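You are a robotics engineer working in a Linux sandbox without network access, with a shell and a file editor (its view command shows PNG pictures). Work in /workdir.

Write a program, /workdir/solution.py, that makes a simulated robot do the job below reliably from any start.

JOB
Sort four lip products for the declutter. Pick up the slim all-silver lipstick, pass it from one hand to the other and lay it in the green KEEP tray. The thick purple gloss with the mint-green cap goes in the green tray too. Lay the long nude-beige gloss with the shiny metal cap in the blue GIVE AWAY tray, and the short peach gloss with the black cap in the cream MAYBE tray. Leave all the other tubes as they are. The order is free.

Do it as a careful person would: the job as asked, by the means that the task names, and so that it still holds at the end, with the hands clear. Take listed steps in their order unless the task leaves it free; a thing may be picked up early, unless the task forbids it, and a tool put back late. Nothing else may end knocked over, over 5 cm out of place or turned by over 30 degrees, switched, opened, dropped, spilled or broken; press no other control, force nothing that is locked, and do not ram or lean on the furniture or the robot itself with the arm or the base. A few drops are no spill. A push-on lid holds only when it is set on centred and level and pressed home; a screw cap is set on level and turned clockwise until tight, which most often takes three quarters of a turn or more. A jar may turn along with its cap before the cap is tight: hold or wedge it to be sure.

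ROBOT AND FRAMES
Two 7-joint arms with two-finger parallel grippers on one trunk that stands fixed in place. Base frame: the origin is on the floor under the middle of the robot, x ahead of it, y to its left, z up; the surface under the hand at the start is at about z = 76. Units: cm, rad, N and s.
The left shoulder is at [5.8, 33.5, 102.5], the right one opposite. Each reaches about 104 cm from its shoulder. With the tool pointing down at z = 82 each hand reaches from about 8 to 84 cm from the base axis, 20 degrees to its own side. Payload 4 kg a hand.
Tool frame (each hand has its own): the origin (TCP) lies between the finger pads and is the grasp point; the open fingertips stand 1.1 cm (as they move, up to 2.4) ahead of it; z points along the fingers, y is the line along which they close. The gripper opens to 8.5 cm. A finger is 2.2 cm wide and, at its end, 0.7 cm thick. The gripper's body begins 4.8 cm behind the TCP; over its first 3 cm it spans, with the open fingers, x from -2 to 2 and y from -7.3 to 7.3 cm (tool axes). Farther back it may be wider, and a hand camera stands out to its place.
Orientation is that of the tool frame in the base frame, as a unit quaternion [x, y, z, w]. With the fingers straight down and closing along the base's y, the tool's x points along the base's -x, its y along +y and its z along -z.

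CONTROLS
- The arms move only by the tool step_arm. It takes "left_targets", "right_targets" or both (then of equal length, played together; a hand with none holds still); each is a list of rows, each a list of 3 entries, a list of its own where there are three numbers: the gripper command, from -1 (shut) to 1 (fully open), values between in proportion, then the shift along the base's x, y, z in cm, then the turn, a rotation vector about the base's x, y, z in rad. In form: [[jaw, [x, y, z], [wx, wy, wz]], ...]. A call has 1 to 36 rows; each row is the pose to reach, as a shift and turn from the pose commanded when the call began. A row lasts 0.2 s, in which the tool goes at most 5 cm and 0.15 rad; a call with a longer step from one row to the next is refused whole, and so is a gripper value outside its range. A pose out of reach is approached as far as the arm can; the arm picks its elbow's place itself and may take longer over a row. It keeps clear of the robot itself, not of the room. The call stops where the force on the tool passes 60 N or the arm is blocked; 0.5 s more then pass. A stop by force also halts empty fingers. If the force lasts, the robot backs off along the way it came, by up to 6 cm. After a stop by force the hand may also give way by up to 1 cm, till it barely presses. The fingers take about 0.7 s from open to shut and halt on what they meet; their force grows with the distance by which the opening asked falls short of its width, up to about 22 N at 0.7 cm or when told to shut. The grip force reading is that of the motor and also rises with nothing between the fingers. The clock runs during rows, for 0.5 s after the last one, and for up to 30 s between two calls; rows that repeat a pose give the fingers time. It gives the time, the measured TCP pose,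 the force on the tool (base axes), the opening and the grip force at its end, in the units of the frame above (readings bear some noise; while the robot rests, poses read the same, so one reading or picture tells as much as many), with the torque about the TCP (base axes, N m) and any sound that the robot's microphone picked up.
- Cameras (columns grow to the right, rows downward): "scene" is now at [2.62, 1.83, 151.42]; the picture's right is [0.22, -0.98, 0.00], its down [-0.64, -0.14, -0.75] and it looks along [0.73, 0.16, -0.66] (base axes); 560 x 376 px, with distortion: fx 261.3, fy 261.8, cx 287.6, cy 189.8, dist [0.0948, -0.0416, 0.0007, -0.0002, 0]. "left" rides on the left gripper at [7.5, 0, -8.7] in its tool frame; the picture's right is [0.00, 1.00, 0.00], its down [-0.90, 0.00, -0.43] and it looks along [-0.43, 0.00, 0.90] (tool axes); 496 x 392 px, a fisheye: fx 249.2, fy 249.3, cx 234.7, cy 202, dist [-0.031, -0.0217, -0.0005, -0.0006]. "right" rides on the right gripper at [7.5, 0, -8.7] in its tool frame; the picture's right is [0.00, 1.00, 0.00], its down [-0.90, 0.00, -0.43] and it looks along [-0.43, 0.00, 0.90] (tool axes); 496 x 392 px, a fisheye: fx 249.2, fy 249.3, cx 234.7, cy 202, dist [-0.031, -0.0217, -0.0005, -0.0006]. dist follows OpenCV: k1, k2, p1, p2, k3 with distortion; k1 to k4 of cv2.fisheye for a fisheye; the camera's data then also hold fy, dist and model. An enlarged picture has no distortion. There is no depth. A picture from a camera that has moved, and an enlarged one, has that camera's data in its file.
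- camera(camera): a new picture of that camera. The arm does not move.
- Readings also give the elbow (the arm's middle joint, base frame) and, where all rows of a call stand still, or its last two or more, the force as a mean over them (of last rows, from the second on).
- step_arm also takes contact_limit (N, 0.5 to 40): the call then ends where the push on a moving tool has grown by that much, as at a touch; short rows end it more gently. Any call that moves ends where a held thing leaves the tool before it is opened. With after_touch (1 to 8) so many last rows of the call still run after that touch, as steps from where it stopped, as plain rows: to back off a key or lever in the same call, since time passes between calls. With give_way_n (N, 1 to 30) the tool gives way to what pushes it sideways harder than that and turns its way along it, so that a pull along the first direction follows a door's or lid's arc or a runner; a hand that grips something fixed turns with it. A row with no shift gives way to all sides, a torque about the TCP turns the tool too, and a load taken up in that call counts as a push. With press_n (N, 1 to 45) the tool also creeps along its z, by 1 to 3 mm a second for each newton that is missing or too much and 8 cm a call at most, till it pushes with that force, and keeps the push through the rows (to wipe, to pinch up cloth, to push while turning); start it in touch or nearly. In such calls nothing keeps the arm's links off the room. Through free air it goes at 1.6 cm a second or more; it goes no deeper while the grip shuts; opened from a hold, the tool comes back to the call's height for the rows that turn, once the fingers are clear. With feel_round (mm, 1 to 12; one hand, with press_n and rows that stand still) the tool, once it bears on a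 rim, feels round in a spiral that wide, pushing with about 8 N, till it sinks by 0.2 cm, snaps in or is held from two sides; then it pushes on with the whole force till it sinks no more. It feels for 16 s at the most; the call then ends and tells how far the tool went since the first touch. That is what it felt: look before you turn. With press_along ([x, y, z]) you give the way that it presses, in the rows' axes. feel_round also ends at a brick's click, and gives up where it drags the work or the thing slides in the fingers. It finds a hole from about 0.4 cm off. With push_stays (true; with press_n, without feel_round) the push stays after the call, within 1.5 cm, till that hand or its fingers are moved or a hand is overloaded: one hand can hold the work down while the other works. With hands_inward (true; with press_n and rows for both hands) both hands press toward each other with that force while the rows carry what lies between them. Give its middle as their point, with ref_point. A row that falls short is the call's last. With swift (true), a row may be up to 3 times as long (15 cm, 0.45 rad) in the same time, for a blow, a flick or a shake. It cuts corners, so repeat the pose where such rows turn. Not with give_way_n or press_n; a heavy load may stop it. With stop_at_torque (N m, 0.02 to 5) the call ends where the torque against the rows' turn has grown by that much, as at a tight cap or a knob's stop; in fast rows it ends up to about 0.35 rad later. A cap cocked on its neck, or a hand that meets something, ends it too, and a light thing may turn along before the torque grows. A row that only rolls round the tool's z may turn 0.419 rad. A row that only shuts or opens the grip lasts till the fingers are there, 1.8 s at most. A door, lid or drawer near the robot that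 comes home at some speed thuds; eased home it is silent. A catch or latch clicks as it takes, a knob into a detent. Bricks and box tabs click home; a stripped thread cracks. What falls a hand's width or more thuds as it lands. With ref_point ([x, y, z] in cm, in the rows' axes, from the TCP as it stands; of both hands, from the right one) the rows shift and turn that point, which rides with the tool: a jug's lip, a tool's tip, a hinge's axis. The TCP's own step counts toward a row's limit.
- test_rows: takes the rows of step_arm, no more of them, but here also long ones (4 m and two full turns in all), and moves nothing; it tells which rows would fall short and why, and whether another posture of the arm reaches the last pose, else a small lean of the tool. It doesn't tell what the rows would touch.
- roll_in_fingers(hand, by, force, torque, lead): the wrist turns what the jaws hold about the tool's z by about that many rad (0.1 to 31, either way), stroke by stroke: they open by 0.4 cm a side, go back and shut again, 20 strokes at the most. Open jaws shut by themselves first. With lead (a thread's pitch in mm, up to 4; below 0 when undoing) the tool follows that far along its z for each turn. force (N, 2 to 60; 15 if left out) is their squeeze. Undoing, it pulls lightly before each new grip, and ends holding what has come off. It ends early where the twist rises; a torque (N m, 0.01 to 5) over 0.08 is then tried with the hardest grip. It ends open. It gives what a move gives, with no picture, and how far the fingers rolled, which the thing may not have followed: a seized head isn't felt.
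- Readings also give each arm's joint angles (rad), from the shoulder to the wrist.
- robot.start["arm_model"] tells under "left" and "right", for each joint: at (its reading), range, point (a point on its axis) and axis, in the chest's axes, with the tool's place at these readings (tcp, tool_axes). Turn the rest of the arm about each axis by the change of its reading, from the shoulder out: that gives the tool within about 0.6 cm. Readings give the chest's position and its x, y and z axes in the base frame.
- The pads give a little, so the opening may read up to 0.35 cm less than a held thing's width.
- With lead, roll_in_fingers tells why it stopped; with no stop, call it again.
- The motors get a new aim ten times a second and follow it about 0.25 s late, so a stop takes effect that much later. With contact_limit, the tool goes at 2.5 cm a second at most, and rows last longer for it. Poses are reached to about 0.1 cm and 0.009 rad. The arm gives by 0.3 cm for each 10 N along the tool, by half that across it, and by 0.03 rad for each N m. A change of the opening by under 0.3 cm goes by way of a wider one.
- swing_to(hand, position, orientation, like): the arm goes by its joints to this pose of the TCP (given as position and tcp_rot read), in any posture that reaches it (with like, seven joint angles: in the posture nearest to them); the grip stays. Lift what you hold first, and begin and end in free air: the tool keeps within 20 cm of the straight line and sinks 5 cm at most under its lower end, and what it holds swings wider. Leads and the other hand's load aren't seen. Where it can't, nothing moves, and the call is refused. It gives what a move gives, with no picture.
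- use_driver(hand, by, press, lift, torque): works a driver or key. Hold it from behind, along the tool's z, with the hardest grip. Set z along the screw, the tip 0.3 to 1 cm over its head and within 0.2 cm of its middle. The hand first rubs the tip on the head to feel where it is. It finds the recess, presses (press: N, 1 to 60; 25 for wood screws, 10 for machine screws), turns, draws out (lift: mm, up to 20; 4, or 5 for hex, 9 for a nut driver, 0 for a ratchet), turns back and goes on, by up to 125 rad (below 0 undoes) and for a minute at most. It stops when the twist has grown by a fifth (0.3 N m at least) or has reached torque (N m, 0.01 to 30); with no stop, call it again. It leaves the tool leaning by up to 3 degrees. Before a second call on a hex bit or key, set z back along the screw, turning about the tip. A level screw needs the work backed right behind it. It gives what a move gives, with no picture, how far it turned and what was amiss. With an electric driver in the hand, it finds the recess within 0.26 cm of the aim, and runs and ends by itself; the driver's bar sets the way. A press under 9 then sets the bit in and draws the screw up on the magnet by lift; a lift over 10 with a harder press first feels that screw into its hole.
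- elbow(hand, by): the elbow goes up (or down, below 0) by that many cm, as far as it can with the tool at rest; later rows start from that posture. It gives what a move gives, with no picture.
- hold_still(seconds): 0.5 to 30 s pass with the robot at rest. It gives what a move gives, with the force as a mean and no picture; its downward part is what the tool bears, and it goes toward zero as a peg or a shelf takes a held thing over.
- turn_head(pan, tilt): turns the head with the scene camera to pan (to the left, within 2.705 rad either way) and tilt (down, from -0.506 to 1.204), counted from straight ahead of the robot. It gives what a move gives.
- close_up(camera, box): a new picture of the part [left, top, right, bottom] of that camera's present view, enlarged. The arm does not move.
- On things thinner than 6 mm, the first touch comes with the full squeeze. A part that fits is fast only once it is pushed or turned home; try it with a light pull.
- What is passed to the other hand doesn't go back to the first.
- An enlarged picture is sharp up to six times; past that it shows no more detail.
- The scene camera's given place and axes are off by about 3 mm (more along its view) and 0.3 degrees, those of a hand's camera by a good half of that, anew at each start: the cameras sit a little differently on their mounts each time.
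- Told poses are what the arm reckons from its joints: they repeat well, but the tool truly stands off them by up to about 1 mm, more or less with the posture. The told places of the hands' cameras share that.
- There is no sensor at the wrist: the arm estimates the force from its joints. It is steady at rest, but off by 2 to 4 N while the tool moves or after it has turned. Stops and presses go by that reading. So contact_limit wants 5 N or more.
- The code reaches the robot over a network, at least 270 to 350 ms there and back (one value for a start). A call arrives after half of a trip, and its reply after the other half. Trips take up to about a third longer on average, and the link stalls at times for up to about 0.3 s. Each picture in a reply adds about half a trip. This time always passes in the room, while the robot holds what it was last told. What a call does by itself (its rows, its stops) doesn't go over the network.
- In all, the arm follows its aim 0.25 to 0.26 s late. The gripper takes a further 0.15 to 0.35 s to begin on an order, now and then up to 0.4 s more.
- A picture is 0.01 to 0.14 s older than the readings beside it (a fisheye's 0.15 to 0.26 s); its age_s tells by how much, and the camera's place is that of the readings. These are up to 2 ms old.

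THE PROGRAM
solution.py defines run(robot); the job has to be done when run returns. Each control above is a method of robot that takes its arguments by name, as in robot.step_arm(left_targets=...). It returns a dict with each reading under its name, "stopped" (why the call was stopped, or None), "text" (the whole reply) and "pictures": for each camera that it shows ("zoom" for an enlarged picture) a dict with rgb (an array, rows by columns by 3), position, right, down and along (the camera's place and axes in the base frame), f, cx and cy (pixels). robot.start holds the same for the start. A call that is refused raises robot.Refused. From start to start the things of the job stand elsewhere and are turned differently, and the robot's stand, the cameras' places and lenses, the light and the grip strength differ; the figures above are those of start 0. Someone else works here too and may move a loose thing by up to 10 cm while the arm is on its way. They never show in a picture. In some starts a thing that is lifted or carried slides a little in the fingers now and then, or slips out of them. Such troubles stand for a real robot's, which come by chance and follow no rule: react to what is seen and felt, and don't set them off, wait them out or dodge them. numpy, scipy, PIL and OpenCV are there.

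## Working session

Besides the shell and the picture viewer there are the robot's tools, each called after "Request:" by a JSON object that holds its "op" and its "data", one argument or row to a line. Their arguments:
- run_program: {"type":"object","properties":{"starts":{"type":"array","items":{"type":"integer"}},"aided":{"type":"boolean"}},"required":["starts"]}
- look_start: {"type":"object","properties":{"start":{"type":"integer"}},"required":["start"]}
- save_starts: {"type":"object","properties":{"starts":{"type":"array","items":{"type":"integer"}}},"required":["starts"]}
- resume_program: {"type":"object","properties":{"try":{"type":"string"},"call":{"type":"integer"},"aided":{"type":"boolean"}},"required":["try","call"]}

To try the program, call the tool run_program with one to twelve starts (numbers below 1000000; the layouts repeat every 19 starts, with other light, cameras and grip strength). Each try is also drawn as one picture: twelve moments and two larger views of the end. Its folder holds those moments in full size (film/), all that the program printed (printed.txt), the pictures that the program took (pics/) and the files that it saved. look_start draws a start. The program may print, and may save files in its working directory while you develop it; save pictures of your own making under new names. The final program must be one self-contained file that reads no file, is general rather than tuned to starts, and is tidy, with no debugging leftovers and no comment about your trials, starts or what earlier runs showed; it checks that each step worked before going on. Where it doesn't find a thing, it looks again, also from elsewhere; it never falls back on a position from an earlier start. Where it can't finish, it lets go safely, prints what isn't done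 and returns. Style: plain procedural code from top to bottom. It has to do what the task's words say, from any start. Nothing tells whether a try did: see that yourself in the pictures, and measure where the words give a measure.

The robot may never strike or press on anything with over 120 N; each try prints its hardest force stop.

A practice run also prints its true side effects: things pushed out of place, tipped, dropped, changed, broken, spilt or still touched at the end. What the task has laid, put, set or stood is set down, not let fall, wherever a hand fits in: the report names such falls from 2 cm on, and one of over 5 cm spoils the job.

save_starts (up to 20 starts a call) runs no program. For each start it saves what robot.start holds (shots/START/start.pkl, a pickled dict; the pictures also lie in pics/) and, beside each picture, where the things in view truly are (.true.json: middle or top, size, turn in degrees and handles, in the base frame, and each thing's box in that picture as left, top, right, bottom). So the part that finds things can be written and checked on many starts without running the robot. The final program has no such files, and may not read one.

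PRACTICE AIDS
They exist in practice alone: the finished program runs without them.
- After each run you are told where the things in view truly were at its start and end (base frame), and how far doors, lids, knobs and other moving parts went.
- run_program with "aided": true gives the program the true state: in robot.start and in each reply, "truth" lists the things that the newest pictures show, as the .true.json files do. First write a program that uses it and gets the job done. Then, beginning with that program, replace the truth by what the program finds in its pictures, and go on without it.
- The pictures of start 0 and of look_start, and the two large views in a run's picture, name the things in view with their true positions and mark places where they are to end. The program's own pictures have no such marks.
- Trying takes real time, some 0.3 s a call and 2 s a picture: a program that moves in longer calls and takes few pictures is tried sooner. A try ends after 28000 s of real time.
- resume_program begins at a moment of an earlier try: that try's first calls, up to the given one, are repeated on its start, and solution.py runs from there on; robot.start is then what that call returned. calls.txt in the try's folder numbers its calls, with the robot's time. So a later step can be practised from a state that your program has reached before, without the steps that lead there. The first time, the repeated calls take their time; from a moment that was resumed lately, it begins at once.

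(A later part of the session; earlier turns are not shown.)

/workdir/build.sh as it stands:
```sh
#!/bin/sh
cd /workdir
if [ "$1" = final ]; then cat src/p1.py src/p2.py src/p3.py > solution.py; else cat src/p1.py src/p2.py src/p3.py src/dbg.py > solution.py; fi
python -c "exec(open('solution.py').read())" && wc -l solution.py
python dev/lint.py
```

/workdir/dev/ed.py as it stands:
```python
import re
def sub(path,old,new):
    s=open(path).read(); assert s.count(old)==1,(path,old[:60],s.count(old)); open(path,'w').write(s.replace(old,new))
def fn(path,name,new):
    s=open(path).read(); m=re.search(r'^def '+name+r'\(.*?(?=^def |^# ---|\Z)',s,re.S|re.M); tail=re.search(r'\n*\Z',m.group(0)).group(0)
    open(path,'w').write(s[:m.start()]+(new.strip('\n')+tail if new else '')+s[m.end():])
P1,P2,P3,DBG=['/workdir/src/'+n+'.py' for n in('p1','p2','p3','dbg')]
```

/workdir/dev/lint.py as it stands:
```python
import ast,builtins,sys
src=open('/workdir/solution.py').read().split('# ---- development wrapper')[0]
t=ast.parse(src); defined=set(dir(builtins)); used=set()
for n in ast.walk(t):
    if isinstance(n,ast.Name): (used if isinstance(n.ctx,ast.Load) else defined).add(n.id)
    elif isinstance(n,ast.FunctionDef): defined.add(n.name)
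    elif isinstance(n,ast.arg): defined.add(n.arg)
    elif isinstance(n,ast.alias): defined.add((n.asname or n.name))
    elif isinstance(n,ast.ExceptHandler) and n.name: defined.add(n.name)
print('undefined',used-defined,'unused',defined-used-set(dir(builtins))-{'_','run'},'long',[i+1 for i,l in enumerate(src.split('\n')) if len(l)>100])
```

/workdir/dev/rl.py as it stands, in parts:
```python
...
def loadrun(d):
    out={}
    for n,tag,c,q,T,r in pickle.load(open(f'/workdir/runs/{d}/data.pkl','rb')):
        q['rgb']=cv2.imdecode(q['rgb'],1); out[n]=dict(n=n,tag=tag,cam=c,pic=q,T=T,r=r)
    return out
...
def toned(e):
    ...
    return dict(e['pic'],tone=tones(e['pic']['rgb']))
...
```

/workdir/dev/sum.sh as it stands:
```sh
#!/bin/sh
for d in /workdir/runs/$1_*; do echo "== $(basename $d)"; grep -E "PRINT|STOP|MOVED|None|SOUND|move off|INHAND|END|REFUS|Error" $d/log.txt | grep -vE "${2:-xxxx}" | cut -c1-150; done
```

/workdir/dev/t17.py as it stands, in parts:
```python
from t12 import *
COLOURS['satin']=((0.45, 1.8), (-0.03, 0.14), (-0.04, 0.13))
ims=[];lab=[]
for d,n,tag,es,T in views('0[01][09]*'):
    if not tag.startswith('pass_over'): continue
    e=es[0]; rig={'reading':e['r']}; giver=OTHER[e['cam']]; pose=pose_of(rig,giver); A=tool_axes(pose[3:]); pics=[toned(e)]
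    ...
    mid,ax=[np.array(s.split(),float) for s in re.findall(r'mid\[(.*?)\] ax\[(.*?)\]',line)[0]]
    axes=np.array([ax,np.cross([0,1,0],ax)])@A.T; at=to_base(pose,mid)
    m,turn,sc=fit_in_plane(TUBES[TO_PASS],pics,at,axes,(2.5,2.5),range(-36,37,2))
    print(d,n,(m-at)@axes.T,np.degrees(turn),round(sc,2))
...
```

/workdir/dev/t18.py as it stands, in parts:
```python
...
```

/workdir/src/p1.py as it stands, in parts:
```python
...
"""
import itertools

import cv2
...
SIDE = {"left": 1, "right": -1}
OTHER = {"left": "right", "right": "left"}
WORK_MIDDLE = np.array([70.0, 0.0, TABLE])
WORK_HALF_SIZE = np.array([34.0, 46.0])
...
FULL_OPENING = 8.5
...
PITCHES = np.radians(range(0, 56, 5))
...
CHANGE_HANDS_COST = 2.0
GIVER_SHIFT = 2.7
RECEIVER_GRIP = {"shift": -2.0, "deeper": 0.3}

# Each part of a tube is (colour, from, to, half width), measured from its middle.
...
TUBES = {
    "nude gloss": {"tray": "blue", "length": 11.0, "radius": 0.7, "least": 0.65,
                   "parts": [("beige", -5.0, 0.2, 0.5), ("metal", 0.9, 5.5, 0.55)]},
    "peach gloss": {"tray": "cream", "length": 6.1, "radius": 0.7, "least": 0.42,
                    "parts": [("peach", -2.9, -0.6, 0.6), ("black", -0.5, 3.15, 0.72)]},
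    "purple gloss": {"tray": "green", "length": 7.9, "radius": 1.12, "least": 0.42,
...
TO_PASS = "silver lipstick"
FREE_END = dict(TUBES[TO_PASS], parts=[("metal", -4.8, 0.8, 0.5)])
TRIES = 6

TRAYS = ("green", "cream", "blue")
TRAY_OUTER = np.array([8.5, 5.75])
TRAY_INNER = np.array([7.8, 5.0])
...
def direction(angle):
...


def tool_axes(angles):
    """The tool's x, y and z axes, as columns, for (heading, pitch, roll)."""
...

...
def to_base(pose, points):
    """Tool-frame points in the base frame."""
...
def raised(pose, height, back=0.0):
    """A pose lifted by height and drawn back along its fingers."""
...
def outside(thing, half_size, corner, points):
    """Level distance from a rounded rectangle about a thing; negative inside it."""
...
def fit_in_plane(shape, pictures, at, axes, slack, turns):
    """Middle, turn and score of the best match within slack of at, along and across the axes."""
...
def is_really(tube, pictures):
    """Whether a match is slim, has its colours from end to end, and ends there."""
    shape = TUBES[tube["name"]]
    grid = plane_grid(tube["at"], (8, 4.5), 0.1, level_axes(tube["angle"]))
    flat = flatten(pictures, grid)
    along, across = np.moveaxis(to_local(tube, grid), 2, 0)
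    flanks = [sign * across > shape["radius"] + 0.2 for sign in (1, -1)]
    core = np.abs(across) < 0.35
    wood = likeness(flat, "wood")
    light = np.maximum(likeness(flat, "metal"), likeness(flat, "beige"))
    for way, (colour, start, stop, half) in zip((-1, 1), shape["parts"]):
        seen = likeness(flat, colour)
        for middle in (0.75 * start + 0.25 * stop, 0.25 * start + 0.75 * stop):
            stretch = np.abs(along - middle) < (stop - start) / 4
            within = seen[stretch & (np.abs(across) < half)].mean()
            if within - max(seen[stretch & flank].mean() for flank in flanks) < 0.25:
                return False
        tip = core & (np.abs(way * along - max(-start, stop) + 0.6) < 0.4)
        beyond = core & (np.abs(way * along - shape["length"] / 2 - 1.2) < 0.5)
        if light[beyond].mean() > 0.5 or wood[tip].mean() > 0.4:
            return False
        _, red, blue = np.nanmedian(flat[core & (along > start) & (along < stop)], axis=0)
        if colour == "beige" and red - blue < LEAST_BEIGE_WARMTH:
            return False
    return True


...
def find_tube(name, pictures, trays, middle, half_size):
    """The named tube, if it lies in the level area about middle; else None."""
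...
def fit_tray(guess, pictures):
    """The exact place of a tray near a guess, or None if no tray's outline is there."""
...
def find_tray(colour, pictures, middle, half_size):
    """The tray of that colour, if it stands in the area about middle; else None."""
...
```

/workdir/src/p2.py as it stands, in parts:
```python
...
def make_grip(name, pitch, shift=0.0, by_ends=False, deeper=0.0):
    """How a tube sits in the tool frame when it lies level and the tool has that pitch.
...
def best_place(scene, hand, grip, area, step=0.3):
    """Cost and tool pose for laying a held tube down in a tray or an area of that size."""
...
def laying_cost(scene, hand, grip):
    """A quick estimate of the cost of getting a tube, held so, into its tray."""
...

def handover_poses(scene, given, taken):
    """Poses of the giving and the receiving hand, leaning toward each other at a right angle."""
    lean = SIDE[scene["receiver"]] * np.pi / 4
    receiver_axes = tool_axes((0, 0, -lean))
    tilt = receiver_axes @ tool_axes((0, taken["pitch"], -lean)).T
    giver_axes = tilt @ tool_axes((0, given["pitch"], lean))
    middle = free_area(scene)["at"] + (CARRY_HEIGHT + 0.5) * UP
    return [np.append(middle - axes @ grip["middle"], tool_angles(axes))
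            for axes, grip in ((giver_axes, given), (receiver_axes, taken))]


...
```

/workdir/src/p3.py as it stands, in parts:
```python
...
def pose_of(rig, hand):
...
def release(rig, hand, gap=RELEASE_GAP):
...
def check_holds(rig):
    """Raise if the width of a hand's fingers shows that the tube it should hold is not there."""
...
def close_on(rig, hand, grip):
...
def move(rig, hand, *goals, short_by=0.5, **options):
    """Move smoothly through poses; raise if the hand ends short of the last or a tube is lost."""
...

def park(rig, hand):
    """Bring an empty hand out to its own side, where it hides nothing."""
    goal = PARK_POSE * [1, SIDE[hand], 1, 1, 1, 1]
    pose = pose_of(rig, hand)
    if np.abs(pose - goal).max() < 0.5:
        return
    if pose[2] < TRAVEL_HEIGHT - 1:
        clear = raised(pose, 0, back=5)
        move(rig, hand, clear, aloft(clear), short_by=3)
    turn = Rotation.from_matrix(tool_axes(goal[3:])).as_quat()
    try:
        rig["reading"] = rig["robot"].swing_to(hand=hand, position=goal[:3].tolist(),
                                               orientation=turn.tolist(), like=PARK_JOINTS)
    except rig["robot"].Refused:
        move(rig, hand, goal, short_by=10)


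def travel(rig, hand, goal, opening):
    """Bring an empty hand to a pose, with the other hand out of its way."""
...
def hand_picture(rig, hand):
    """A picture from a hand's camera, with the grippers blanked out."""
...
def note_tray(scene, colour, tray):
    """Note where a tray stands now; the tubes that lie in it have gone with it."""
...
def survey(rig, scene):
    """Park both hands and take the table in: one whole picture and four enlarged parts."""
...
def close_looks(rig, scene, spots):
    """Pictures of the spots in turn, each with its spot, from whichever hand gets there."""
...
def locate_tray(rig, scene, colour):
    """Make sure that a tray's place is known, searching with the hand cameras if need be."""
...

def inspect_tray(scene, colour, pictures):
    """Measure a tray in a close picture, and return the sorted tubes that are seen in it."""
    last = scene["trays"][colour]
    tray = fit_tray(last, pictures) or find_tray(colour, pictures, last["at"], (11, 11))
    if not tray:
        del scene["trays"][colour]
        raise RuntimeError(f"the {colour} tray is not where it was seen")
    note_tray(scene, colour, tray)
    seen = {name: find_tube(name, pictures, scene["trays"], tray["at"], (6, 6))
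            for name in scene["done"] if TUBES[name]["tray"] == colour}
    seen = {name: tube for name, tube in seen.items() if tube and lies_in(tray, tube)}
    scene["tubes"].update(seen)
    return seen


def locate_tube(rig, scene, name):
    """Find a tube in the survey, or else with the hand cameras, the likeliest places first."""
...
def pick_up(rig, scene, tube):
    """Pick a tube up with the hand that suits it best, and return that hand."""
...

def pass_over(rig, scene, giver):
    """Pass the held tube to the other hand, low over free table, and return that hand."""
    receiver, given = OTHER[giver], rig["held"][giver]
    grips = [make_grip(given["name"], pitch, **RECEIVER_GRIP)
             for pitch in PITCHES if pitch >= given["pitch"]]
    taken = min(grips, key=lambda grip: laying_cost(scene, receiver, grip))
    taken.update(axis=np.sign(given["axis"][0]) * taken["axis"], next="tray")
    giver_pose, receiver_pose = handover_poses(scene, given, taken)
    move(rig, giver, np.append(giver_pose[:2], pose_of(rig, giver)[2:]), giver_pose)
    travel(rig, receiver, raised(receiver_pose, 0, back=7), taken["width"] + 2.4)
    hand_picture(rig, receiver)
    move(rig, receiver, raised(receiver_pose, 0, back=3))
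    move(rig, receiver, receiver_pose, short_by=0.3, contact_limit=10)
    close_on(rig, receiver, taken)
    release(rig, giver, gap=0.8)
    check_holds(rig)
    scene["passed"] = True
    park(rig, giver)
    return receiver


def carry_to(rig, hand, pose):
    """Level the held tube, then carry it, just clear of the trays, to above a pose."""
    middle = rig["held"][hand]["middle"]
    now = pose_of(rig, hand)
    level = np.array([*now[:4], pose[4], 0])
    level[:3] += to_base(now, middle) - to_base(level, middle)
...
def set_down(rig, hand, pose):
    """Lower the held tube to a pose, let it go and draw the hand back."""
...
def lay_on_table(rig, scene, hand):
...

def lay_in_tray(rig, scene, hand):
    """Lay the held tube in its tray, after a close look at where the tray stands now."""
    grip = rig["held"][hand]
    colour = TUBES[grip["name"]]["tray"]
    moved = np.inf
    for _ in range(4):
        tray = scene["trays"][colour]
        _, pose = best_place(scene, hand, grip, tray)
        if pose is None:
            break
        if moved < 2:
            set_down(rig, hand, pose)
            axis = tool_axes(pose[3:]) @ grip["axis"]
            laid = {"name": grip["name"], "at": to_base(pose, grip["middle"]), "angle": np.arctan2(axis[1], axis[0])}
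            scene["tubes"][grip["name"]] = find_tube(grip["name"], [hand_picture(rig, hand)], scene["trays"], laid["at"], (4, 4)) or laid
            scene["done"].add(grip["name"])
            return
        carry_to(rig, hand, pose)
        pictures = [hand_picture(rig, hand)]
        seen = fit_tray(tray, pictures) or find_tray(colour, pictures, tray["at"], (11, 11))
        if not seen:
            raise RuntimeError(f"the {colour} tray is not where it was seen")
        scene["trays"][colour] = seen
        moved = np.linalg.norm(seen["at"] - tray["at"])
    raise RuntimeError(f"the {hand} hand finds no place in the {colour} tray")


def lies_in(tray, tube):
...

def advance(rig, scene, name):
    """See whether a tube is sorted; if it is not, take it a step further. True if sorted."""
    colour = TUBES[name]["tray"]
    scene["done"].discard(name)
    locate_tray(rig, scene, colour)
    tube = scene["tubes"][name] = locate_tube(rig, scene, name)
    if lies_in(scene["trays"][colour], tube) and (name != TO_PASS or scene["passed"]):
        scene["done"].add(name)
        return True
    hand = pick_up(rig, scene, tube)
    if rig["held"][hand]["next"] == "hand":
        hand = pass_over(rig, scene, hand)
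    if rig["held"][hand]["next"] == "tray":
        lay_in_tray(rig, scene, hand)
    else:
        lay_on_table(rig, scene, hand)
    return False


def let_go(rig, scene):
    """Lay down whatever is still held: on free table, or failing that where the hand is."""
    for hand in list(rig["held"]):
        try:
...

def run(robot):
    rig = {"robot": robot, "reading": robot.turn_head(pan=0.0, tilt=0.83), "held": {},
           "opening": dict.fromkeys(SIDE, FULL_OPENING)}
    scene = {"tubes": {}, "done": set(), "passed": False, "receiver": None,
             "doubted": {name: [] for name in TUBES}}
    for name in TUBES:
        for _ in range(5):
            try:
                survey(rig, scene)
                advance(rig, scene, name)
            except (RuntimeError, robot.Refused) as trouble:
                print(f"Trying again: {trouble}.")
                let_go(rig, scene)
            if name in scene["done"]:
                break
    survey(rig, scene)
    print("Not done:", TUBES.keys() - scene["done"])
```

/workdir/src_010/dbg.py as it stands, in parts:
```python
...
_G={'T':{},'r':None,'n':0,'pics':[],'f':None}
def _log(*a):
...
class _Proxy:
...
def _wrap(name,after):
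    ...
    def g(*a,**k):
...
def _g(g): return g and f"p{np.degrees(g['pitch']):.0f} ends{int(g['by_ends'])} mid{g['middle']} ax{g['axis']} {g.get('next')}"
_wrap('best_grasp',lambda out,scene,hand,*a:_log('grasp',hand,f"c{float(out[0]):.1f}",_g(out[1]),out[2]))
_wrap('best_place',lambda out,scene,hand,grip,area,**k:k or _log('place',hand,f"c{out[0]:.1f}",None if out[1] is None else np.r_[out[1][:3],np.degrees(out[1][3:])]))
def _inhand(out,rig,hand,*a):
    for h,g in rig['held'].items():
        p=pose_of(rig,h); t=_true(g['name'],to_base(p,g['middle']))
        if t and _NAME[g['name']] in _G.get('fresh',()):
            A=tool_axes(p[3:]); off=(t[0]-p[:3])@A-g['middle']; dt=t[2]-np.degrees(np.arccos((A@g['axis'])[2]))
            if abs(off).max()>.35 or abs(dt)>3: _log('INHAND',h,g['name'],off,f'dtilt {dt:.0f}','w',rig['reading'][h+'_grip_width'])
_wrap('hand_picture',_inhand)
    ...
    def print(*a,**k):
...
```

```bash
cd /workdir/dev && python - <<'E'
from ed import *
sub(P1,'TRIES = 6','TRIES = 5')
sub(P1,'GIVER_SHIFT = 2.7\n','GIVER_SHIFT = 2.7\nPADS_APART = 4.5\n')
sub(P1,'import itertools\n','import contextlib\nimport itertools\n')
sub(P2,'def handover_poses(','''def receiving_grip(scene, given):
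    """The grip that takes the lipstick by its free end and suits the tray best."""
    ahead = given["axis"] * np.sign(given["axis"][0])
    held_at = (make_grip(TO_PASS, 0)["middle"] - given["middle"]) @ ahead
    if held_at < 0.8:
        raise RuntimeError(f"too little of the {TO_PASS} stands out to take it over")
    style = dict(RECEIVER_GRIP, shift=min(RECEIVER_GRIP["shift"], held_at - PADS_APART))
    grips = [make_grip(TO_PASS, max(pitch, given["pitch"]), **style) for pitch in PITCHES]
    taken = min(grips, key=lambda grip: laying_cost(scene, scene["receiver"], grip))
    return dict(taken, axis=taken["axis"] * np.sign(given["axis"][0]), next="tray")


def measure_grip(grip, pose, picture):
    """How the lipstick really sits in a hand at that pose, from a side view of its free end."""
    axes = tool_axes(pose[3:])
    sin, cos = np.sin(grip["pitch"]), np.cos(grip["pitch"])
    plane = np.array([[cos, 0, sin], [sin, 0, -cos]]) @ axes.T
    middle, turn, score = fit_in_plane(FREE_END, [picture], to_base(pose, grip["middle"]), plane,
                                       (2.5, 2.5), range(-40, 41, 2))
    if score < 0.3:
        raise RuntimeError(f"the free end of the {TO_PASS} is not to be seen")
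    return dict(grip, pitch=grip["pitch"] - turn, middle=(middle - pose[:3]) @ axes,
                axis=Rotation.from_rotvec([0, turn, 0]).apply(grip["axis"]))


def handover_poses(''')
fn(P3,'inspect_tray','''
def refit_tray(scene, colour, pictures):
    """Measure a tray again near its last place; None if it is not seen there."""
    last = scene["trays"][colour]
    tray = fit_tray(last, pictures) or find_tray(colour, pictures, last["at"], (11, 11))
    if tray:
        note_tray(scene, colour, tray)
    return tray


def seen_in_tray(scene, name, pictures):
    """Whether the pictures show a tube with both ends inside its own tray."""
    tray = refit_tray(scene, TUBES[name]["tray"], pictures)
    tube = tray and find_tube(name, pictures, scene["trays"], tray["at"], (7, 7))
    if not tube:
        return False
    scene["tubes"][name] = tube
    ends = tube["at"] + np.outer((-0.5, 0.5), TUBES[name]["length"] * direction(tube["angle"]))
    return outside(tray, TRAY_INNER, 1.0, ends).max() < 0.3


def is_sorted(rig, scene, name, pictures):
    """Whether a tube lies in its own tray, by these pictures or else by a close look."""
    if name == TO_PASS and not scene["passed"]:
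        return False
    looks = close_looks(rig, scene, [scene["trays"][TUBES[name]["tray"]]["at"]])
    return (seen_in_tray(scene, name, pictures)
            or any(seen_in_tray(scene, name, close) for close, _ in looks))
''')
fn(P3,'pass_over','''
def pass_over(rig, scene, giver):
    """Pass the held tube to the other hand, low over free table, and return that hand."""
    receiver = OTHER[giver]
    for _ in range(3):
        given = rig["held"][giver]
        taken = receiving_grip(scene, given)
        giver_pose, receiver_pose = handover_poses(scene, given, taken)
        move(rig, giver, np.append(giver_pose[:2], pose_of(rig, giver)[2:]), giver_pose)
        travel(rig, receiver, raised(receiver_pose, 0, back=7), taken["width"] + 2.8)
        seen = measure_grip(given, pose_of(rig, giver), hand_picture(rig, receiver))
        if (np.abs(seen["middle"] - given["middle"]).max() < 0.5
                and abs(seen["pitch"] - given["pitch"]) < 0.09):
            break
        rig["held"][giver] = seen
    else:
        raise RuntimeError(f"the {TO_PASS} does not sit still in the {giver} hand")
    move(rig, receiver, raised(receiver_pose, 0, back=3))
    move(rig, receiver, receiver_pose, short_by=0.5, contact_limit=10)
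    close_on(rig, receiver, taken)
    release(rig, giver, gap=0.8)
    check_holds(rig)
    scene["passed"] = True
    park(rig, giver)
    return receiver
''')
fn(P3,'lay_in_tray','''
def lay_in_tray(rig, scene, hand):
    """Lay the held tube in its tray, after a close look at the tray and what lies in it."""
    grip = rig["held"][hand]
    name, colour = grip["name"], TUBES[grip["name"]]["tray"]
    moved = np.inf
    for _ in range(4):
        tray = scene["trays"][colour]
        _, pose = best_place(scene, hand, grip, tray)
        if pose is None:
            raise RuntimeError(f"the {hand} hand finds no place in the {colour} tray")
        if moved < 2:
            break
        carry_to(rig, hand, pose)
        pictures = [hand_picture(rig, hand)]
        if not refit_tray(scene, colour, pictures):
            del scene["trays"][colour]
            raise RuntimeError(f"the {colour} tray is not where it was seen")
        for other in scene["done"]:
            if TUBES[other]["tray"] == colour:
                seen_in_tray(scene, other, pictures)
        moved = np.linalg.norm(scene["trays"][colour]["at"] - tray["at"])
    set_down(rig, hand, pose)
    if not is_sorted(rig, scene, name, [hand_picture(rig, hand)]):
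        raise RuntimeError(f"the {name} is not seen in the {colour} tray")
    scene["done"].add(name)
''')
fn(P3,'lies_in','')
fn(P3,'advance','''
def advance(rig, scene, name):
    """See whether a tube is sorted; if it is not, take it a step further."""
    colour = TUBES[name]["tray"]
    survey(rig, scene)
    locate_tray(rig, scene, colour)
    if name in scene["done"] and is_sorted(rig, scene, name, scene["pictures"]):
        return
    scene["done"].discard(name)
    tube = scene["tubes"][name] = locate_tube(rig, scene, name)
    in_tray = outside(scene["trays"][colour], TRAY_OUTER, 1.5, tube["at"]) < 0
    if in_tray and is_sorted(rig, scene, name, scene["pictures"]):
        scene["done"].add(name)
        return
    hand = pick_up(rig, scene, tube)
    if rig["held"][hand]["next"] == "hand":
        hand = pass_over(rig, scene, hand)
    if rig["held"][hand]["next"] == "tray":
        lay_in_tray(rig, scene, hand)
    else:
        lay_on_table(rig, scene, hand)
''')
sub(P3,'''        park(rig, hand)
    whole = ''','''        park(rig, hand)
    if scene["surveyed"] == rig["reading"]["time"]:
        return
    scene["surveyed"] = rig["reading"]["time"]
    whole = ''')
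fn(P3,'run','''
def run(robot):
    rig = {"robot": robot, "reading": robot.turn_head(pan=0.0, tilt=0.83), "held": {},
           "opening": dict.fromkeys(SIDE, FULL_OPENING)}
    scene = {"tubes": {}, "trays": {}, "done": set(), "passed": False, "receiver": None,
             "surveyed": None, "doubted": {name: [] for name in TUBES}}
    # The second round checks that every tube still lies in its tray, and mends what does not.
    for name in [*TUBES, *TUBES]:
        for _ in range(TRIES):
            try:
                advance(rig, scene, name)
            except (RuntimeError, robot.Refused) as trouble:
                print(f"A step failed: {trouble}.")
                let_go(rig, scene)
            if name in scene["done"]:
                break
    for hand in SIDE:
        with contextlib.suppress(RuntimeError, robot.Refused):
            park(rig, hand)
    if not scene["passed"]:
        print(f"Not done: the {TO_PASS} was not passed from one hand to the other.")
    for name in sorted(TUBES.keys() - scene["done"]):
        print(f"Not done: the {name} is not in the {TUBES[name]['tray']} tray.")
''')
sub(DBG,'''_wrap('best_grasp',lambda out,scene,hand,*a:_log('grasp',hand,f"c{float(out[0]):.1f}",_g(out[1]),out[2]))''','''_wrap('best_grasp',lambda out,*a,**k:_log('grasp',out['hand'],f"c{float(out['cost']):.1f}",_g(out),round(out['opening'],1)))
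_wrap('measure_grip',lambda out,g,*a:_log('MEASURE',out['middle']-g['middle'],round(np.degrees(out['pitch']-g['pitch']))))
_wrap('seen_in_tray',lambda out,scene,name,p:out or _log('NOTSEEN',name,len(p)))''')
sub(DBG,'''            if abs(off).max()>.35 or abs(dt)>3: _log(''','''            last=_G.get((h,g['name']),np.zeros(4)); now=np.r_[off,dt/10]
            if abs(now-last).max()>.4: _G[h,g['name']]=now; _log(''')
E
cd /workdir && ./build.sh && cd dev && python t18.py | grep -v "survey silver \[" | awk '$NF>0.62' ; sed -i 's/TUBES\[TO_PASS\],pics,at,axes/FREE_END,pics,at,axes/; s/    axes=np.array(\[ax,/    ax=ax*np.sign(ax[0]); axes=np.array([ax,/; s/from t12 import/from ds import/' t17.py && python t17.py
```

```text
1145 solution.py
undefined set() unused set() long []
miss 008_start0 155 survey purple [76.81 14.63 77.5 ] [0.88]
miss 008_start0 188 survey purple [76.81 14.63 77.5 ] [0.88]
miss 008_start0 211 survey purple [76.81 14.63 77.5 ] [0.89]
miss 008_start0 216 survey purple [76.81 14.63 77.5 ] [0.88]
miss 009_start0 73 survey purple [76.71 14.73 77.5 ] [0.88]
miss 009_start0 106 survey purple [76.71 14.73 77.5 ] [0.88]
miss 009_start21 27 survey nude [ 84.33 -30.97  77.1 ] [0.63]
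miss 009_start21 50 survey nude [ 84.33 -30.97  77.1 ] [0.63]
miss 009_start21 75 survey nude [ 84.33 -30.97  77.1 ] [0.63]
miss 009_start21 109 survey nude [ 84.33 -30.97  77.1 ] [0.62]
FP 010_start11 24 lay_in_tra silver nude [ 85.45 -28.43  77.02] 0.63
FP 010_start13 70 survey silver nude [ 83.2  -25.55  77.02] 0.63
FP 010_start13 90 survey silver nude [ 82.82 -26.06  77.02] 0.63
FP 010_start13 113 survey silver nude [ 83.2  -25.55  77.02] 0.63
FP 010_start13 147 survey silver nude [ 83.2  -25.55  77.02] 0.63
FP 010_start3 12 pick_up<ad nude silver [62.64 -7.64 76.7 ] 0.64
FP 010_start3 24 lay_in_tra silver nude [ 84.22 -32.09  77.02] 0.63
miss 010_start3 27 survey nude [ 84.83 -32.17  77.1 ] [0.62]
miss 010_start3 50 survey nude [ 84.83 -32.17  77.1 ] [0.62]
miss 010_start3 73 survey nude [ 84.83 -32.17  77.1 ] [0.61]
miss 010_start3 82 survey nude [ 84.83 -32.17  77.1 ] [0.61]
miss 010_start3 117 survey nude [ 84.83 -32.17  77.1 ] [0.61]
FP 010_start7 4 survey silver ? [79.29 35.29 77.02] 0.74
FP 010_start7 21 survey silver ? [79.73 35.88 77.02] 0.74
FP 010_start7 44 survey silver ? [79.68 35.82 77.02] 0.73
FP 010_start7 67 survey silver ? [79.69 35.86 77.02] 0.73
miss 010_start7 91 survey purple [80.86 29.66 77.5 ] [0.43]
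FP 010_start7 91 survey silver ? [79.57 35.76 77.02] 0.74
miss 010_start7 124 survey purple [80.86 29.66 77.5 ] [0.43]
FP 010_start7 124 survey silver ? [79.62 35.83 77.02] 0.75
Counter({True: 482, False: 28})
010_start1 90 [ 0.38 -0.85] 20.0 0.73
010_start1 121 [0.3  0.52] 2.0 0.53
010_start10 125 [-0.1   0.12] 0.0 0.72
010_start11 110 [0.14 0.04] 2.0 0.73
010_start12 115 [0.3  0.12] 0.0 0.71
010_start13 129 [-0.02 -0.12] 0.0 0.75
010_start3 100 [0.38 0.28] 0.0 0.71
010_start5 88 [0.22 0.12] 0.0 0.66
010_start7 107 [0.14 0.2 ] 2.0 0.63
```

```bash
cd /workdir/dev && python - <<'E'
from ed import *
sub(P1,'''        beyond = core & (np.abs(way * along - shape["length"] / 2 - 1.2) < 0.5)''','''        beyond = core & (np.abs(way * along - shape["length"] / 2 - 1.8 * shape["radius"]) < 0.5)''')
sub(P1,'("metal", -4.8, 0.8, 0.5)','("metal", -4.6, 0.8, 0.5)')
E
cd /workdir && ./build.sh && cd dev && cat > t19.py <<'E'
from ds import *
R=loadrun('010_start7')
for n in (4,124):
    pics=[toned(R[n+i]) for i in range(5)]
    trays={c:find_tray(c,pics,WORK_MIDDLE,WORK_HALF_SIZE) for c in TRAYS}
    t0=time.time(); print(find_tube('silver lipstick',pics,trays,trays['green']['at'],(10,10)),find_tube('silver lipstick',pics,trays,WORK_MIDDLE,WORK_HALF_SIZE),time.time()-t0)
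E
python t19.py
```

```text
1145 solution.py
undefined set() unused set() long []
None {'at': array([64.06,  2.94, 76.62]), 'angle': np.float64(1.2042771838760875), 'score': np.float64(0.9531575181760706), 'name': 'silver lipstick'} 2.0761032104492188
None None 3.50723934173584
```

Request:
{"op": "run_program", "data": {
  "starts": [1,12,2,4,6,8],
  "aided": true
}}

```text
start 1: the program ran to its end; ended at 310 s after 131 calls; force stops 0; side effects: none; picture: runs/011_start1/film.png
truly, at the start (base frame, cm): slim cherry lipstick middle [62.0, 0.4, 76.6], turned -22.0 degrees; keep tray top [84.7, 28.7, 76.4], turned 19.0 degrees; orchid shimmer lip gloss middle [67.5, -12.1, 77.1], turned -14.0 degrees; nude lip gloss middle [52.9, -11.5, 76.7], turned -174.0 degrees; give away tray top [83.9, -18.3, 76.4], turned 8.0 degrees; peach mini lip gloss middle [59.0, 21.3, 76.7], turned -39.0 degrees; maybe tray top [83.5, 7.9, 76.4], turned -16.0 degrees; nude lip gloss wand middle [53.1, -13.4, 76.7], turned -174.0 degrees; clear lip gloss wand middle [60.3, -12.1, 76.7], turned 176.0 degrees; pink mini lip gloss middle [60.1, 20.3, 76.6], turned -39.0 degrees; peach mini lip gloss wand middle [60.0, 22.5, 76.7], turned -39.0 degrees; pink mini lip gloss wand middle [60.9, 21.3, 76.6], turned -39.0 degrees; dusty rose lip gloss middle [61.9, 20.3, 76.7], turned -40.0 degrees; coral lip gloss middle [61.7, -13.2, 76.7], turned -4.0 degrees; plum lip gloss middle [62.7, 18.9, 76.7], turned -40.0 degrees; clear lip gloss middle [60.4, -10.2, 76.7], turned 176.0 degrees
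truly, at the end (base frame, cm): slim cherry lipstick middle [80.7, 28.3, 77.0], turned 72.0 degrees; keep tray top [84.7, 28.7, 76.4], turned 19.0 degrees; orchid shimmer lip gloss middle [88.6, 29.0, 77.5], turned 60.0 degrees; nude lip gloss middle [85.8, -17.8, 77.1], turned 102.0 degrees; give away tray top [83.9, -18.3, 76.4], turned 8.0 degrees; peach mini lip gloss middle [80.3, 6.9, 77.1], turned -54.0 degrees; maybe tray top [83.5, 7.9, 76.4], turned -16.0 degrees; glass of water middle [50.0, -50.0, 80.6], turned -90.0 degrees; makeup brush middle [56.0, -39.0, 77.6], turned -10.0 degrees; swatch tile middle [58.0, 50.5, 76.3], turned -87.0 degrees; digital scale tare button middle [57.0, -66.4, 77.9], slid to -0.0 (shut 0.0, open 0.2); pink mini lip gloss wand middle [60.9, 21.3, 76.6], turned -39.0 degrees; pink mini lip gloss middle [60.1, 20.3, 76.6], turned -39.0 degrees; dusty rose lip gloss wand middle [63.0, 21.6, 76.7], turned -40.0 degrees; dusty rose lip gloss middle [61.9, 20.3, 76.7], turned -40.0 degrees; digital scale middle [66.0, -61.5, 76.9], turned -94.0 degrees
truly, parts that move: digital scale tare button slides from 0 (shut) to 2 (open) mm: -0 at the start, -0 to -0 on the way, -0 at the end; pocket mirror lid turns from 0 (shut) to 125 (open) degrees: -0 at the start, -0 to -0 on the way, -0 at the end; spray button slides from 0 (shut) to 6 (open) mm: -0 at the start, -0 to -0 on the way, -0 at the end; lip palette lid turns from 0 (shut) to 125 (open) degrees: -0 at the start, -0 to -0 on the way, -0 at the end

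start 12: the program ran to its end; ended at 294 s after 118 calls; force stops 0; side effects: none; picture: runs/011_start12/film.png
truly, at the start (base frame, cm): slim cherry lipstick middle [62.0, -4.6, 76.6], turned -22.0 degrees; keep tray top [78.0, 26.3, 76.4], turned 93.0 degrees; orchid shimmer lip gloss middle [67.5, -17.1, 77.1], turned -14.0 degrees; nude lip gloss middle [52.9, -16.5, 76.7], turned -174.0 degrees; give away tray top [84.0, -20.8, 76.4], turned -86.0 degrees; peach mini lip gloss middle [59.0, 16.3, 76.7], turned -39.0 degrees; maybe tray top [81.8, -0.4, 76.4], turned 180.0 degrees; pink mini lip gloss middle [60.1, 15.3, 76.6], turned -39.0 degrees; peach mini lip gloss wand middle [60.0, 17.5, 76.7], turned -39.0 degrees; nude lip gloss wand middle [53.1, -18.4, 76.7], turned -174.0 degrees; pink mini lip gloss wand middle [60.9, 16.3, 76.6], turned -39.0 degrees; dusty rose lip gloss middle [61.9, 15.3, 76.7], turned -40.0 degrees; plum lip gloss middle [62.7, 13.9, 76.7], turned -40.0 degrees; dusty rose lip gloss wand middle [63.0, 16.6, 76.7], turned -40.0 degrees; pearl lip oil middle [63.6, 10.8, 76.9], turned -40.0 degrees; plum lip gloss wand middle [63.8, 15.1, 76.7], turned -40.0 degrees
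truly, at the end (base frame, cm): slim cherry lipstick middle [76.2, 28.2, 77.0], turned 132.0 degrees; keep tray top [78.0, 26.3, 76.4], turned 93.0 degrees; orchid shimmer lip gloss middle [77.1, 22.9, 77.5], turned -55.0 degrees; nude lip gloss middle [84.6, -19.8, 77.1], turned 144.0 degrees; give away tray top [84.0, -20.8, 76.4], turned -86.0 degrees; peach mini lip gloss middle [79.1, -2.0, 77.1], turned -48.0 degrees; maybe tray top [81.8, -0.4, 76.4], turned 180.0 degrees; glass of water middle [50.0, -55.0, 80.6], turned -90.0 degrees; makeup brush middle [56.0, -44.0, 77.6], turned -10.0 degrees; swatch tile middle [58.0, 45.5, 76.3], turned -87.0 degrees; clear lip gloss wand middle [60.3, -17.1, 76.7], turned 176.0 degrees; coral lip gloss middle [61.7, -18.2, 76.7], turned -4.0 degrees; pink mini lip gloss wand middle [60.9, 16.3, 76.6], turned -39.0 degrees; digital scale tare button middle [57.0, -71.4, 77.9], slid to -0.0 (shut 0.0, open 0.2); pink mini lip gloss middle [60.1, 15.3, 76.6], turned -39.0 degrees; cotton pad middle [60.3, 68.6, 76.3], its own corners [[57.1, 74.0, 76.3], [55.4, 65.8, 76.3], [63.5, 63.2, 76.3], [65.2, 71.6, 76.3]], 100% lying open
truly, parts that move: spray button slides from 0 (shut) to 6 (open) mm: -0 at the start, -0 to -0 on the way, -0 at the end; pocket mirror lid turns from 0 (shut) to 125 (open) degrees: -0 at the start, -0 to -0 on the way, -0 at the end; digital scale tare button slides from 0 (shut) to 2 (open) mm: -0 at the start, -0 to -0 on the way, -0 at the end; lip palette lid turns from 0 (shut) to 125 (open) degrees: -0 at the start, -0 to -0 on the way, -0 at the end

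start 2: the program ran to its end; ended at 295 s after 125 calls; force stops 0; side effects: none; picture: runs/011_start2/film.png
truly, at the start (base frame, cm): slim cherry lipstick middle [62.0, -9.6, 76.6], turned -22.0 degrees; keep tray top [76.9, 22.4, 76.4], turned 176.0 degrees; orchid shimmer lip gloss middle [67.5, -22.1, 77.1], turned -14.0 degrees; nude lip gloss middle [52.9, -21.5, 76.7], turned -174.0 degrees; give away tray top [84.0, -31.0, 76.4], turned 20.0 degrees; peach mini lip gloss middle [59.0, 11.3, 76.7], turned -39.0 degrees; maybe tray top [77.0, -4.8, 76.4], turned 83.0 degrees; pink mini lip gloss middle [60.1, 10.3, 76.6], turned -39.0 degrees; peach mini lip gloss wand middle [60.0, 12.5, 76.7], turned -39.0 degrees; dusty rose lip gloss middle [61.9, 10.3, 76.7], turned -40.0 degrees; pink mini lip gloss wand middle [60.9, 11.3, 76.6], turned -39.0 degrees; plum lip gloss middle [62.7, 8.9, 76.7], turned -40.0 degrees; pearl lip oil middle [63.6, 5.8, 76.9], turned -40.0 degrees; dusty rose lip gloss wand middle [63.0, 11.6, 76.7], turned -40.0 degrees; slim lilac lip gloss middle [64.1, 8.6, 76.5], turned -41.0 degrees; plum lip gloss wand middle [63.8, 10.1, 76.7], turned -40.0 degrees
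truly, at the end (base frame, cm): slim cherry lipstick middle [77.2, 20.4, 77.0], turned 126.0 degrees; keep tray top [76.9, 22.4, 76.4], turned 176.0 degrees; orchid shimmer lip gloss middle [72.8, 21.7, 77.5], turned -48.0 degrees; nude lip gloss middle [84.8, -31.4, 77.1], turned 84.0 degrees; give away tray top [84.0, -31.0, 76.4], turned 20.0 degrees; peach mini lip gloss middle [76.7, -5.1, 77.1], turned -18.0 degrees; maybe tray top [77.0, -4.8, 76.4], turned 83.0 degrees; swatch tile middle [58.0, 40.5, 76.3], turned -87.0 degrees; glass of water middle [50.0, -60.0, 80.6], turned -90.0 degrees; makeup brush middle [56.0, -49.0, 77.6], turned -10.0 degrees; clear lip gloss wand middle [60.3, -22.1, 76.7], turned 176.0 degrees; coral lip gloss middle [61.7, -23.2, 76.7], turned -4.0 degrees; cotton pad middle [60.3, 63.6, 76.3], its own corners [[57.1, 69.0, 76.3], [55.4, 60.8, 76.3], [63.5, 58.2, 76.3], [65.2, 66.6, 76.3]], 100% lying open; clear lip gloss middle [60.4, -20.2, 76.7], turned 176.0 degrees; dispenser dish middle [71.5, 61.5, 85.1], slid to -0.0 (shut 0.0, open 0.8); coral lip gloss wand middle [61.9, -21.4, 76.7], turned -4.0 degrees
truly, parts that move: dispenser dish slides from 0 (shut) to 8 (open) mm: -0 at the start, -0 to -0 on the way, -0 at the end; spray button slides from 0 (shut) to 6 (open) mm: -0 at the start, -0 to -0 on the way, -0 at the end; pocket mirror lid turns from 0 (shut) to 125 (open) degrees: -0 at the start, -0 to -0 on the way, -0 at the end; lip palette lid turns from 0 (shut) to 125 (open) degrees: -0 at the start, -0 to -0 on the way, -0 at the end

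start 4: the program ran to its end; ended at 319 s after 133 calls; force stops 0; side effects: none; picture: runs/011_start4/film.png
truly, at the start (base frame, cm): slim cherry lipstick middle [62.0, 0.4, 76.6], turned -22.0 degrees; keep tray top [78.8, 31.1, 76.4], turned -123.0 degrees; orchid shimmer lip gloss middle [67.5, -12.1, 77.1], turned -14.0 degrees; nude lip gloss middle [52.9, -11.5, 76.7], turned -174.0 degrees; give away tray top [84.5, -24.1, 76.4], turned -1.0 degrees; peach mini lip gloss middle [59.0, 21.3, 76.7], turned -39.0 degrees; maybe tray top [81.2, -6.5, 76.4], turned -42.0 degrees; makeup brush middle [56.0, -39.0, 77.6], turned -10.0 degrees; pink mini lip gloss middle [60.1, 20.4, 76.6], turned -39.0 degrees; peach mini lip gloss wand middle [60.0, 22.5, 76.7], turned -39.0 degrees; nude lip gloss wand middle [53.1, -13.4, 76.7], turned -174.0 degrees; pink mini lip gloss wand middle [60.9, 21.3, 76.6], turned -39.0 degrees; dusty rose lip gloss middle [61.9, 20.3, 76.7], turned -40.0 degrees; plum lip gloss middle [62.7, 18.9, 76.7], turned -40.0 degrees; dusty rose lip gloss wand middle [63.0, 21.6, 76.7], turned -40.0 degrees; clear lip gloss wand middle [60.3, -12.1, 76.7], turned 176.0 degrees
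truly, at the end (base frame, cm): slim cherry lipstick middle [78.5, 33.8, 77.0], turned -83.0 degrees; keep tray top [78.8, 31.1, 76.4], turned -124.0 degrees; orchid shimmer lip gloss middle [78.4, 28.3, 77.5], turned 48.0 degrees; nude lip gloss middle [86.4, -24.2, 77.1], turned 90.0 degrees; give away tray top [84.5, -24.1, 76.4], turned -1.0 degrees; peach mini lip gloss middle [80.2, -6.2, 77.1], turned 1.0 degrees; maybe tray top [81.2, -6.5, 76.4], turned -42.0 degrees; glass of water middle [50.0, -50.0, 80.6], turned -90.0 degrees; makeup brush middle [56.0, -39.0, 77.6], turned -10.0 degrees; swatch tile middle [58.0, 50.5, 76.3], turned -87.0 degrees; digital scale tare button middle [57.0, -66.4, 77.9], slid to -0.0 (shut 0.0, open 0.2); pink mini lip gloss wand middle [60.9, 21.3, 76.6], turned -39.0 degrees; pink mini lip gloss middle [60.1, 20.4, 76.6], turned -39.0 degrees; dusty rose lip gloss wand middle [63.0, 21.6, 76.7], turned -40.0 degrees; dusty rose lip gloss middle [61.9, 20.3, 76.7], turned -40.0 degrees; digital scale middle [66.0, -61.5, 76.9], turned -94.0 degrees
truly, parts that move: spray button slides from 0 (shut) to 6 (open) mm: -0 at the start, -0 to -0 on the way, -0 at the end; digital scale tare button slides from 0 (shut) to 2 (open) mm: -0 at the start, -0 to -0 on the way, -0 at the end; pocket mirror lid turns from 0 (shut) to 125 (open) degrees: -0 at the start, -0 to -0 on the way, -0 at the end; lip palette lid turns from 0 (shut) to 125 (open) degrees: -0 at the start, -0 to -0 on the way, -0 at the end

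start 6: the program ran to its end; ended at 326 s after 136 calls; force stops 0; side effects: none; picture: runs/011_start6/film.png
truly, at the start (base frame, cm): slim cherry lipstick middle [62.0, -4.6, 76.6], turned -22.0 degrees; keep tray top [85.0, 26.3, 76.4], turned -177.0 degrees; orchid shimmer lip gloss middle [67.5, -17.1, 77.1], turned -14.0 degrees; nude lip gloss middle [52.9, -16.5, 76.7], turned -174.0 degrees; give away tray top [76.1, -30.5, 76.4], turned 168.0 degrees; peach mini lip gloss middle [59.0, 16.3, 76.7], turned -39.0 degrees; maybe tray top [82.5, 1.3, 76.4], turned -163.0 degrees; peach mini lip gloss wand middle [60.0, 17.5, 76.7], turned -39.0 degrees; pink mini lip gloss middle [60.1, 15.3, 76.6], turned -39.0 degrees; pink mini lip gloss wand middle [60.9, 16.3, 76.6], turned -39.0 degrees; dusty rose lip gloss middle [61.9, 15.3, 76.7], turned -40.0 degrees; plum lip gloss middle [62.7, 13.9, 76.7], turned -40.0 degrees; dusty rose lip gloss wand middle [63.0, 16.6, 76.7], turned -40.0 degrees; plum lip gloss wand middle [63.8, 15.1, 76.7], turned -40.0 degrees; nude lip gloss wand middle [53.1, -18.4, 76.7], turned -174.0 degrees; slim lilac lip gloss middle [64.1, 13.6, 76.5], turned -41.0 degrees
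truly, at the end (base frame, cm): slim cherry lipstick middle [86.9, 28.0, 77.0], turned 48.0 degrees; keep tray top [85.0, 26.3, 76.4], turned -177.0 degrees; orchid shimmer lip gloss middle [83.9, 24.7, 77.5], turned 60.0 degrees; nude lip gloss middle [77.8, -30.6, 77.1], turned 90.0 degrees; give away tray top [76.1, -30.5, 76.4], turned 168.0 degrees; peach mini lip gloss middle [80.2, -0.5, 77.1], turned -36.0 degrees; maybe tray top [82.5, 1.3, 76.4], turned -163.0 degrees; glass of water middle [50.0, -55.0, 80.6], turned -90.0 degrees; makeup brush middle [56.0, -44.0, 77.6], turned -10.0 degrees; swatch tile middle [58.0, 45.5, 76.3], turned -87.0 degrees; clear lip gloss wand middle [60.3, -17.1, 76.7], turned 176.0 degrees; coral lip gloss middle [61.7, -18.2, 76.7], turned -4.0 degrees; pink mini lip gloss wand middle [60.9, 16.3, 76.6], turned -39.0 degrees; spray button middle [80.0, -44.0, 89.2], slid to -0.0 (shut 0.0, open 0.6); digital scale tare button middle [57.0, -71.4, 77.9], slid to -0.0 (shut 0.0, open 0.2); pink mini lip gloss middle [60.1, 15.3, 76.6], turned -39.0 degrees
truly, parts that move: spray button slides from 0 (shut) to 6 (open) mm: -0 at the start, -0 to -0 on the way, -0 at the end; digital scale tare button slides from 0 (shut) to 2 (open) mm: -0 at the start, -0 to -0 on the way, -0 at the end; lip palette lid turns from 0 (shut) to 125 (open) degrees: -0 at the start, -0 to -0 on the way, -0 at the end

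start 8: the program ran to its end; ended at 276 s after 114 calls; force stops 0; side effects: none; picture: runs/011_start8/film.png
truly, at the start (base frame, cm): slim cherry lipstick middle [62.0, -4.6, 76.6], turned -22.0 degrees; keep tray top [80.1, 15.9, 76.4], turned 84.0 degrees; orchid shimmer lip gloss middle [67.5, -17.1, 77.1], turned -14.0 degrees; nude lip gloss middle [52.9, -16.5, 76.7], turned -174.0 degrees; give away tray top [81.7, -23.0, 76.4], turned -143.0 degrees; peach mini lip gloss middle [59.0, 16.3, 76.7], turned -39.0 degrees; maybe tray top [77.3, -1.8, 76.4], turned -171.0 degrees; peach mini lip gloss wand middle [60.0, 17.5, 76.7], turned -39.0 degrees; nude lip gloss wand middle [53.1, -18.4, 76.7], turned -174.0 degrees; pink mini lip gloss middle [60.1, 15.3, 76.6], turned -39.0 degrees; pink mini lip gloss wand middle [60.9, 16.3, 76.6], turned -39.0 degrees; dusty rose lip gloss middle [61.9, 15.3, 76.7], turned -40.0 degrees; dusty rose lip gloss wand middle [63.0, 16.6, 76.7], turned -40.0 degrees; plum lip gloss middle [62.7, 13.9, 76.7], turned -40.0 degrees; plum lip gloss wand middle [63.8, 15.1, 76.7], turned -40.0 degrees; clear lip gloss wand middle [60.3, -17.1, 76.7], turned 176.0 degrees
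truly, at the end (base frame, cm): slim cherry lipstick middle [78.7, 17.6, 77.0], turned -59.0 degrees; keep tray top [80.1, 15.9, 76.4], turned 84.0 degrees; orchid shimmer lip gloss middle [78.9, 12.6, 77.5], turned -61.0 degrees; nude lip gloss middle [83.2, -22.4, 77.1], turned 113.0 degrees; give away tray top [81.7, -23.0, 76.4], turned -143.0 degrees; peach mini lip gloss middle [74.3, -3.8, 77.1], turned -36.0 degrees; maybe tray top [77.3, -1.8, 76.4], turned -171.0 degrees; glass of water middle [50.0, -55.0, 80.6], turned -90.0 degrees; makeup brush middle [56.0, -44.0, 77.6], turned -10.0 degrees; swatch tile middle [58.0, 45.5, 76.3], turned -87.0 degrees; clear lip gloss wand middle [60.3, -17.1, 76.7], turned 176.0 degrees; coral lip gloss middle [61.7, -18.2, 76.7], turned -4.0 degrees; pink mini lip gloss wand middle [60.9, 16.3, 76.6], turned -39.0 degrees; digital scale tare button middle [57.0, -71.4, 77.9], slid to -0.0 (shut 0.0, open 0.2); pink mini lip gloss middle [60.1, 15.3, 76.6], turned -39.0 degrees; cotton pad middle [60.3, 68.6, 76.3], its own corners [[57.1, 74.0, 76.3], [55.4, 65.8, 76.3], [63.5, 63.2, 76.3], [65.2, 71.6, 76.3]], 100% lying open
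truly, parts that move: spray button slides from 0 (shut) to 6 (open) mm: -0 at the start, -0 to -0 on the way, -0 at the end; pocket mirror lid turns from 0 (shut) to 125 (open) degrees: -0 at the start, -0 to -0 on the way, -0 at the end; digital scale tare button slides from 0 (shut) to 2 (open) mm: -0 at the start, -0 to -0 on the way, -0 at the end
```

```bash
cd /workdir && sed -i 's/INHAND|END/INHAND|MEASURE|NOTSEEN|END/' dev/sum.sh && dev/sum.sh 011 "move off"
```

```text
== 011_start1
[86 t197] INHAND right silver lipstick [0.02 0.12 3.82] dtilt 0 w 0.0
[87 t199] PRINT A step failed: the right hand has not got the silver lipstick.
[102 t232] INHAND right silver lipstick [ 0.2   0.03 -0.04] dtilt 1 w 1.25
[104 t246] INHAND right silver lipstick [ 0.26  0.49 -0.54] dtilt 0 w 1.25
[106 t252] MEASURE [ 0.34  0.   -0.41] 2
[110 t260] INHAND left silver lipstick [0.05 0.22 0.71] dtilt 1 w 1.15
[113 t273] INHAND left silver lipstick [-0.02 -0.99  0.32] dtilt 4 w 1.15
[127 t291] find5 silver lipstick None true (array([78.37, 29.06, 77.  ]), np.float64(2.827433388230814), 90)
[127 t291] NOTSEEN silver lipstick 5
[131 t309] END real 300 cpu 54
== 011_start12
[93 t235] MEASURE [ 0.3   0.   -0.12] 0
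[101 t257] find1 purple gloss None true (array([78.03, 23.55, 77.5 ]), np.float64(0.6108652381980153), 90)
[101 t257] NOTSEEN purple gloss 1
[114 t275] find5 silver lipstick None true (array([74.38, 26.56, 77.  ]), np.float64(3.8746309394274117), 90)
[114 t275] NOTSEEN silver lipstick 5
[118 t294] END real 288 cpu 48
== 011_start2
[17 t48] INHAND right nude gloss [-0.07 -0.05 -0.09] dtilt -4 w 1.37
[89 t214] INHAND right silver lipstick [-0.16  0.61 -0.55] dtilt 1 w 1.26
[91 t220] MEASURE [0.22 0.   0.04] 2
[95 t228] INHAND left silver lipstick [-0.19  0.52  0.59] dtilt -0 w 1.15
[98 t241] INHAND left silver lipstick [0.08 0.08 0.01] dtilt -1 w 1.15
[99 t241] find1 purple gloss None true (array([73.64, 22.46, 77.5 ]), np.float64(0.7330382858376184), 90)
[99 t241] NOTSEEN purple gloss 1
[112 t260] find5 nude gloss None true (array([ 83.23, -31.23,  77.1 ]), np.float64(3.036872898470133), 90)
[112 t260] NOTSEEN nude gloss 5
[121 t278] find5 silver lipstick None true (array([75.22, 18.96, 77.  ]), np.float64(3.7699111843077517), 90)
[121 t278] NOTSEEN silver lipstick 5
[125 t295] END real 296 cpu 52
== 011_start4
[90 t227] MEASURE [ 0.32 -0.   -0.17] -2
[98 t249] find1 purple gloss None true (array([77.56, 29.06, 77.5 ]), np.float64(2.4085543677521746), 90)
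[98 t249] NOTSEEN purple gloss 1
[111 t267] find5 nude gloss None true (array([ 84.82, -24.2 ,  77.1 ]), np.float64(3.141592653589793), 90)
[111 t267] NOTSEEN nude gloss 5
[120 t285] find5 purple gloss None true (array([77.56, 29.06, 77.5 ]), np.float64(2.4085543677521746), 90)
[120 t285] NOTSEEN purple gloss 5
[129 t302] find5 silver lipstick None true (array([80.93, 34.1 , 77.  ]), np.float64(0.12217304763960307), 90)
[129 t302] NOTSEEN silver lipstick 5
[133 t319] END real 318 cpu 54
== 011_start6
[67 t163] INHAND right purple gloss [ 0.41 -0.04  0.01] dtilt -0 w 2.31
[110 t257] INHAND right silver lipstick [ 0.41 -0.04  0.04] dtilt -1 w 1.24
[112 t273] INHAND right silver lipstick [ 0.23  0.86 -0.61] dtilt -1 w 1.24
[114 t279] MEASURE [0.38 0.   0.12] -2
[118 t288] INHAND left silver lipstick [-0.18  0.83  0.84] dtilt -1 w 1.16
[122 t304] INHAND left silver lipstick [0.57 0.09 0.24] dtilt 0 w 1.16
[123 t304] find1 purple gloss None true (array([82.92, 25.27, 77.5 ]), np.float64(2.6179938779914944), 90)
[123 t304] NOTSEEN purple gloss 1
[136 t323] END real 319 cpu 58
== 011_start8
[89 t216] MEASURE [ 0.38  0.   -0.36] -2
[96 t238] INHAND left silver lipstick [-0.11  0.8   0.16] dtilt 2 w 1.15
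[97 t238] find1 purple gloss None true (array([79.89, 13.15, 77.5 ]), np.float64(0.5061454830783556), 90)
[97 t238] NOTSEEN purple gloss 1
[98 t241] INHAND left silver lipstick [-0.3   1.23  0.15] dtilt 3 w 1.15
[110 t256] find5 silver lipstick None true (array([80.8 , 18.86, 77.  ]), np.float64(0.5410520681182421), 90)
[110 t256] NOTSEEN silver lipstick 5
[114 t275] END real 271 cpu 46
```

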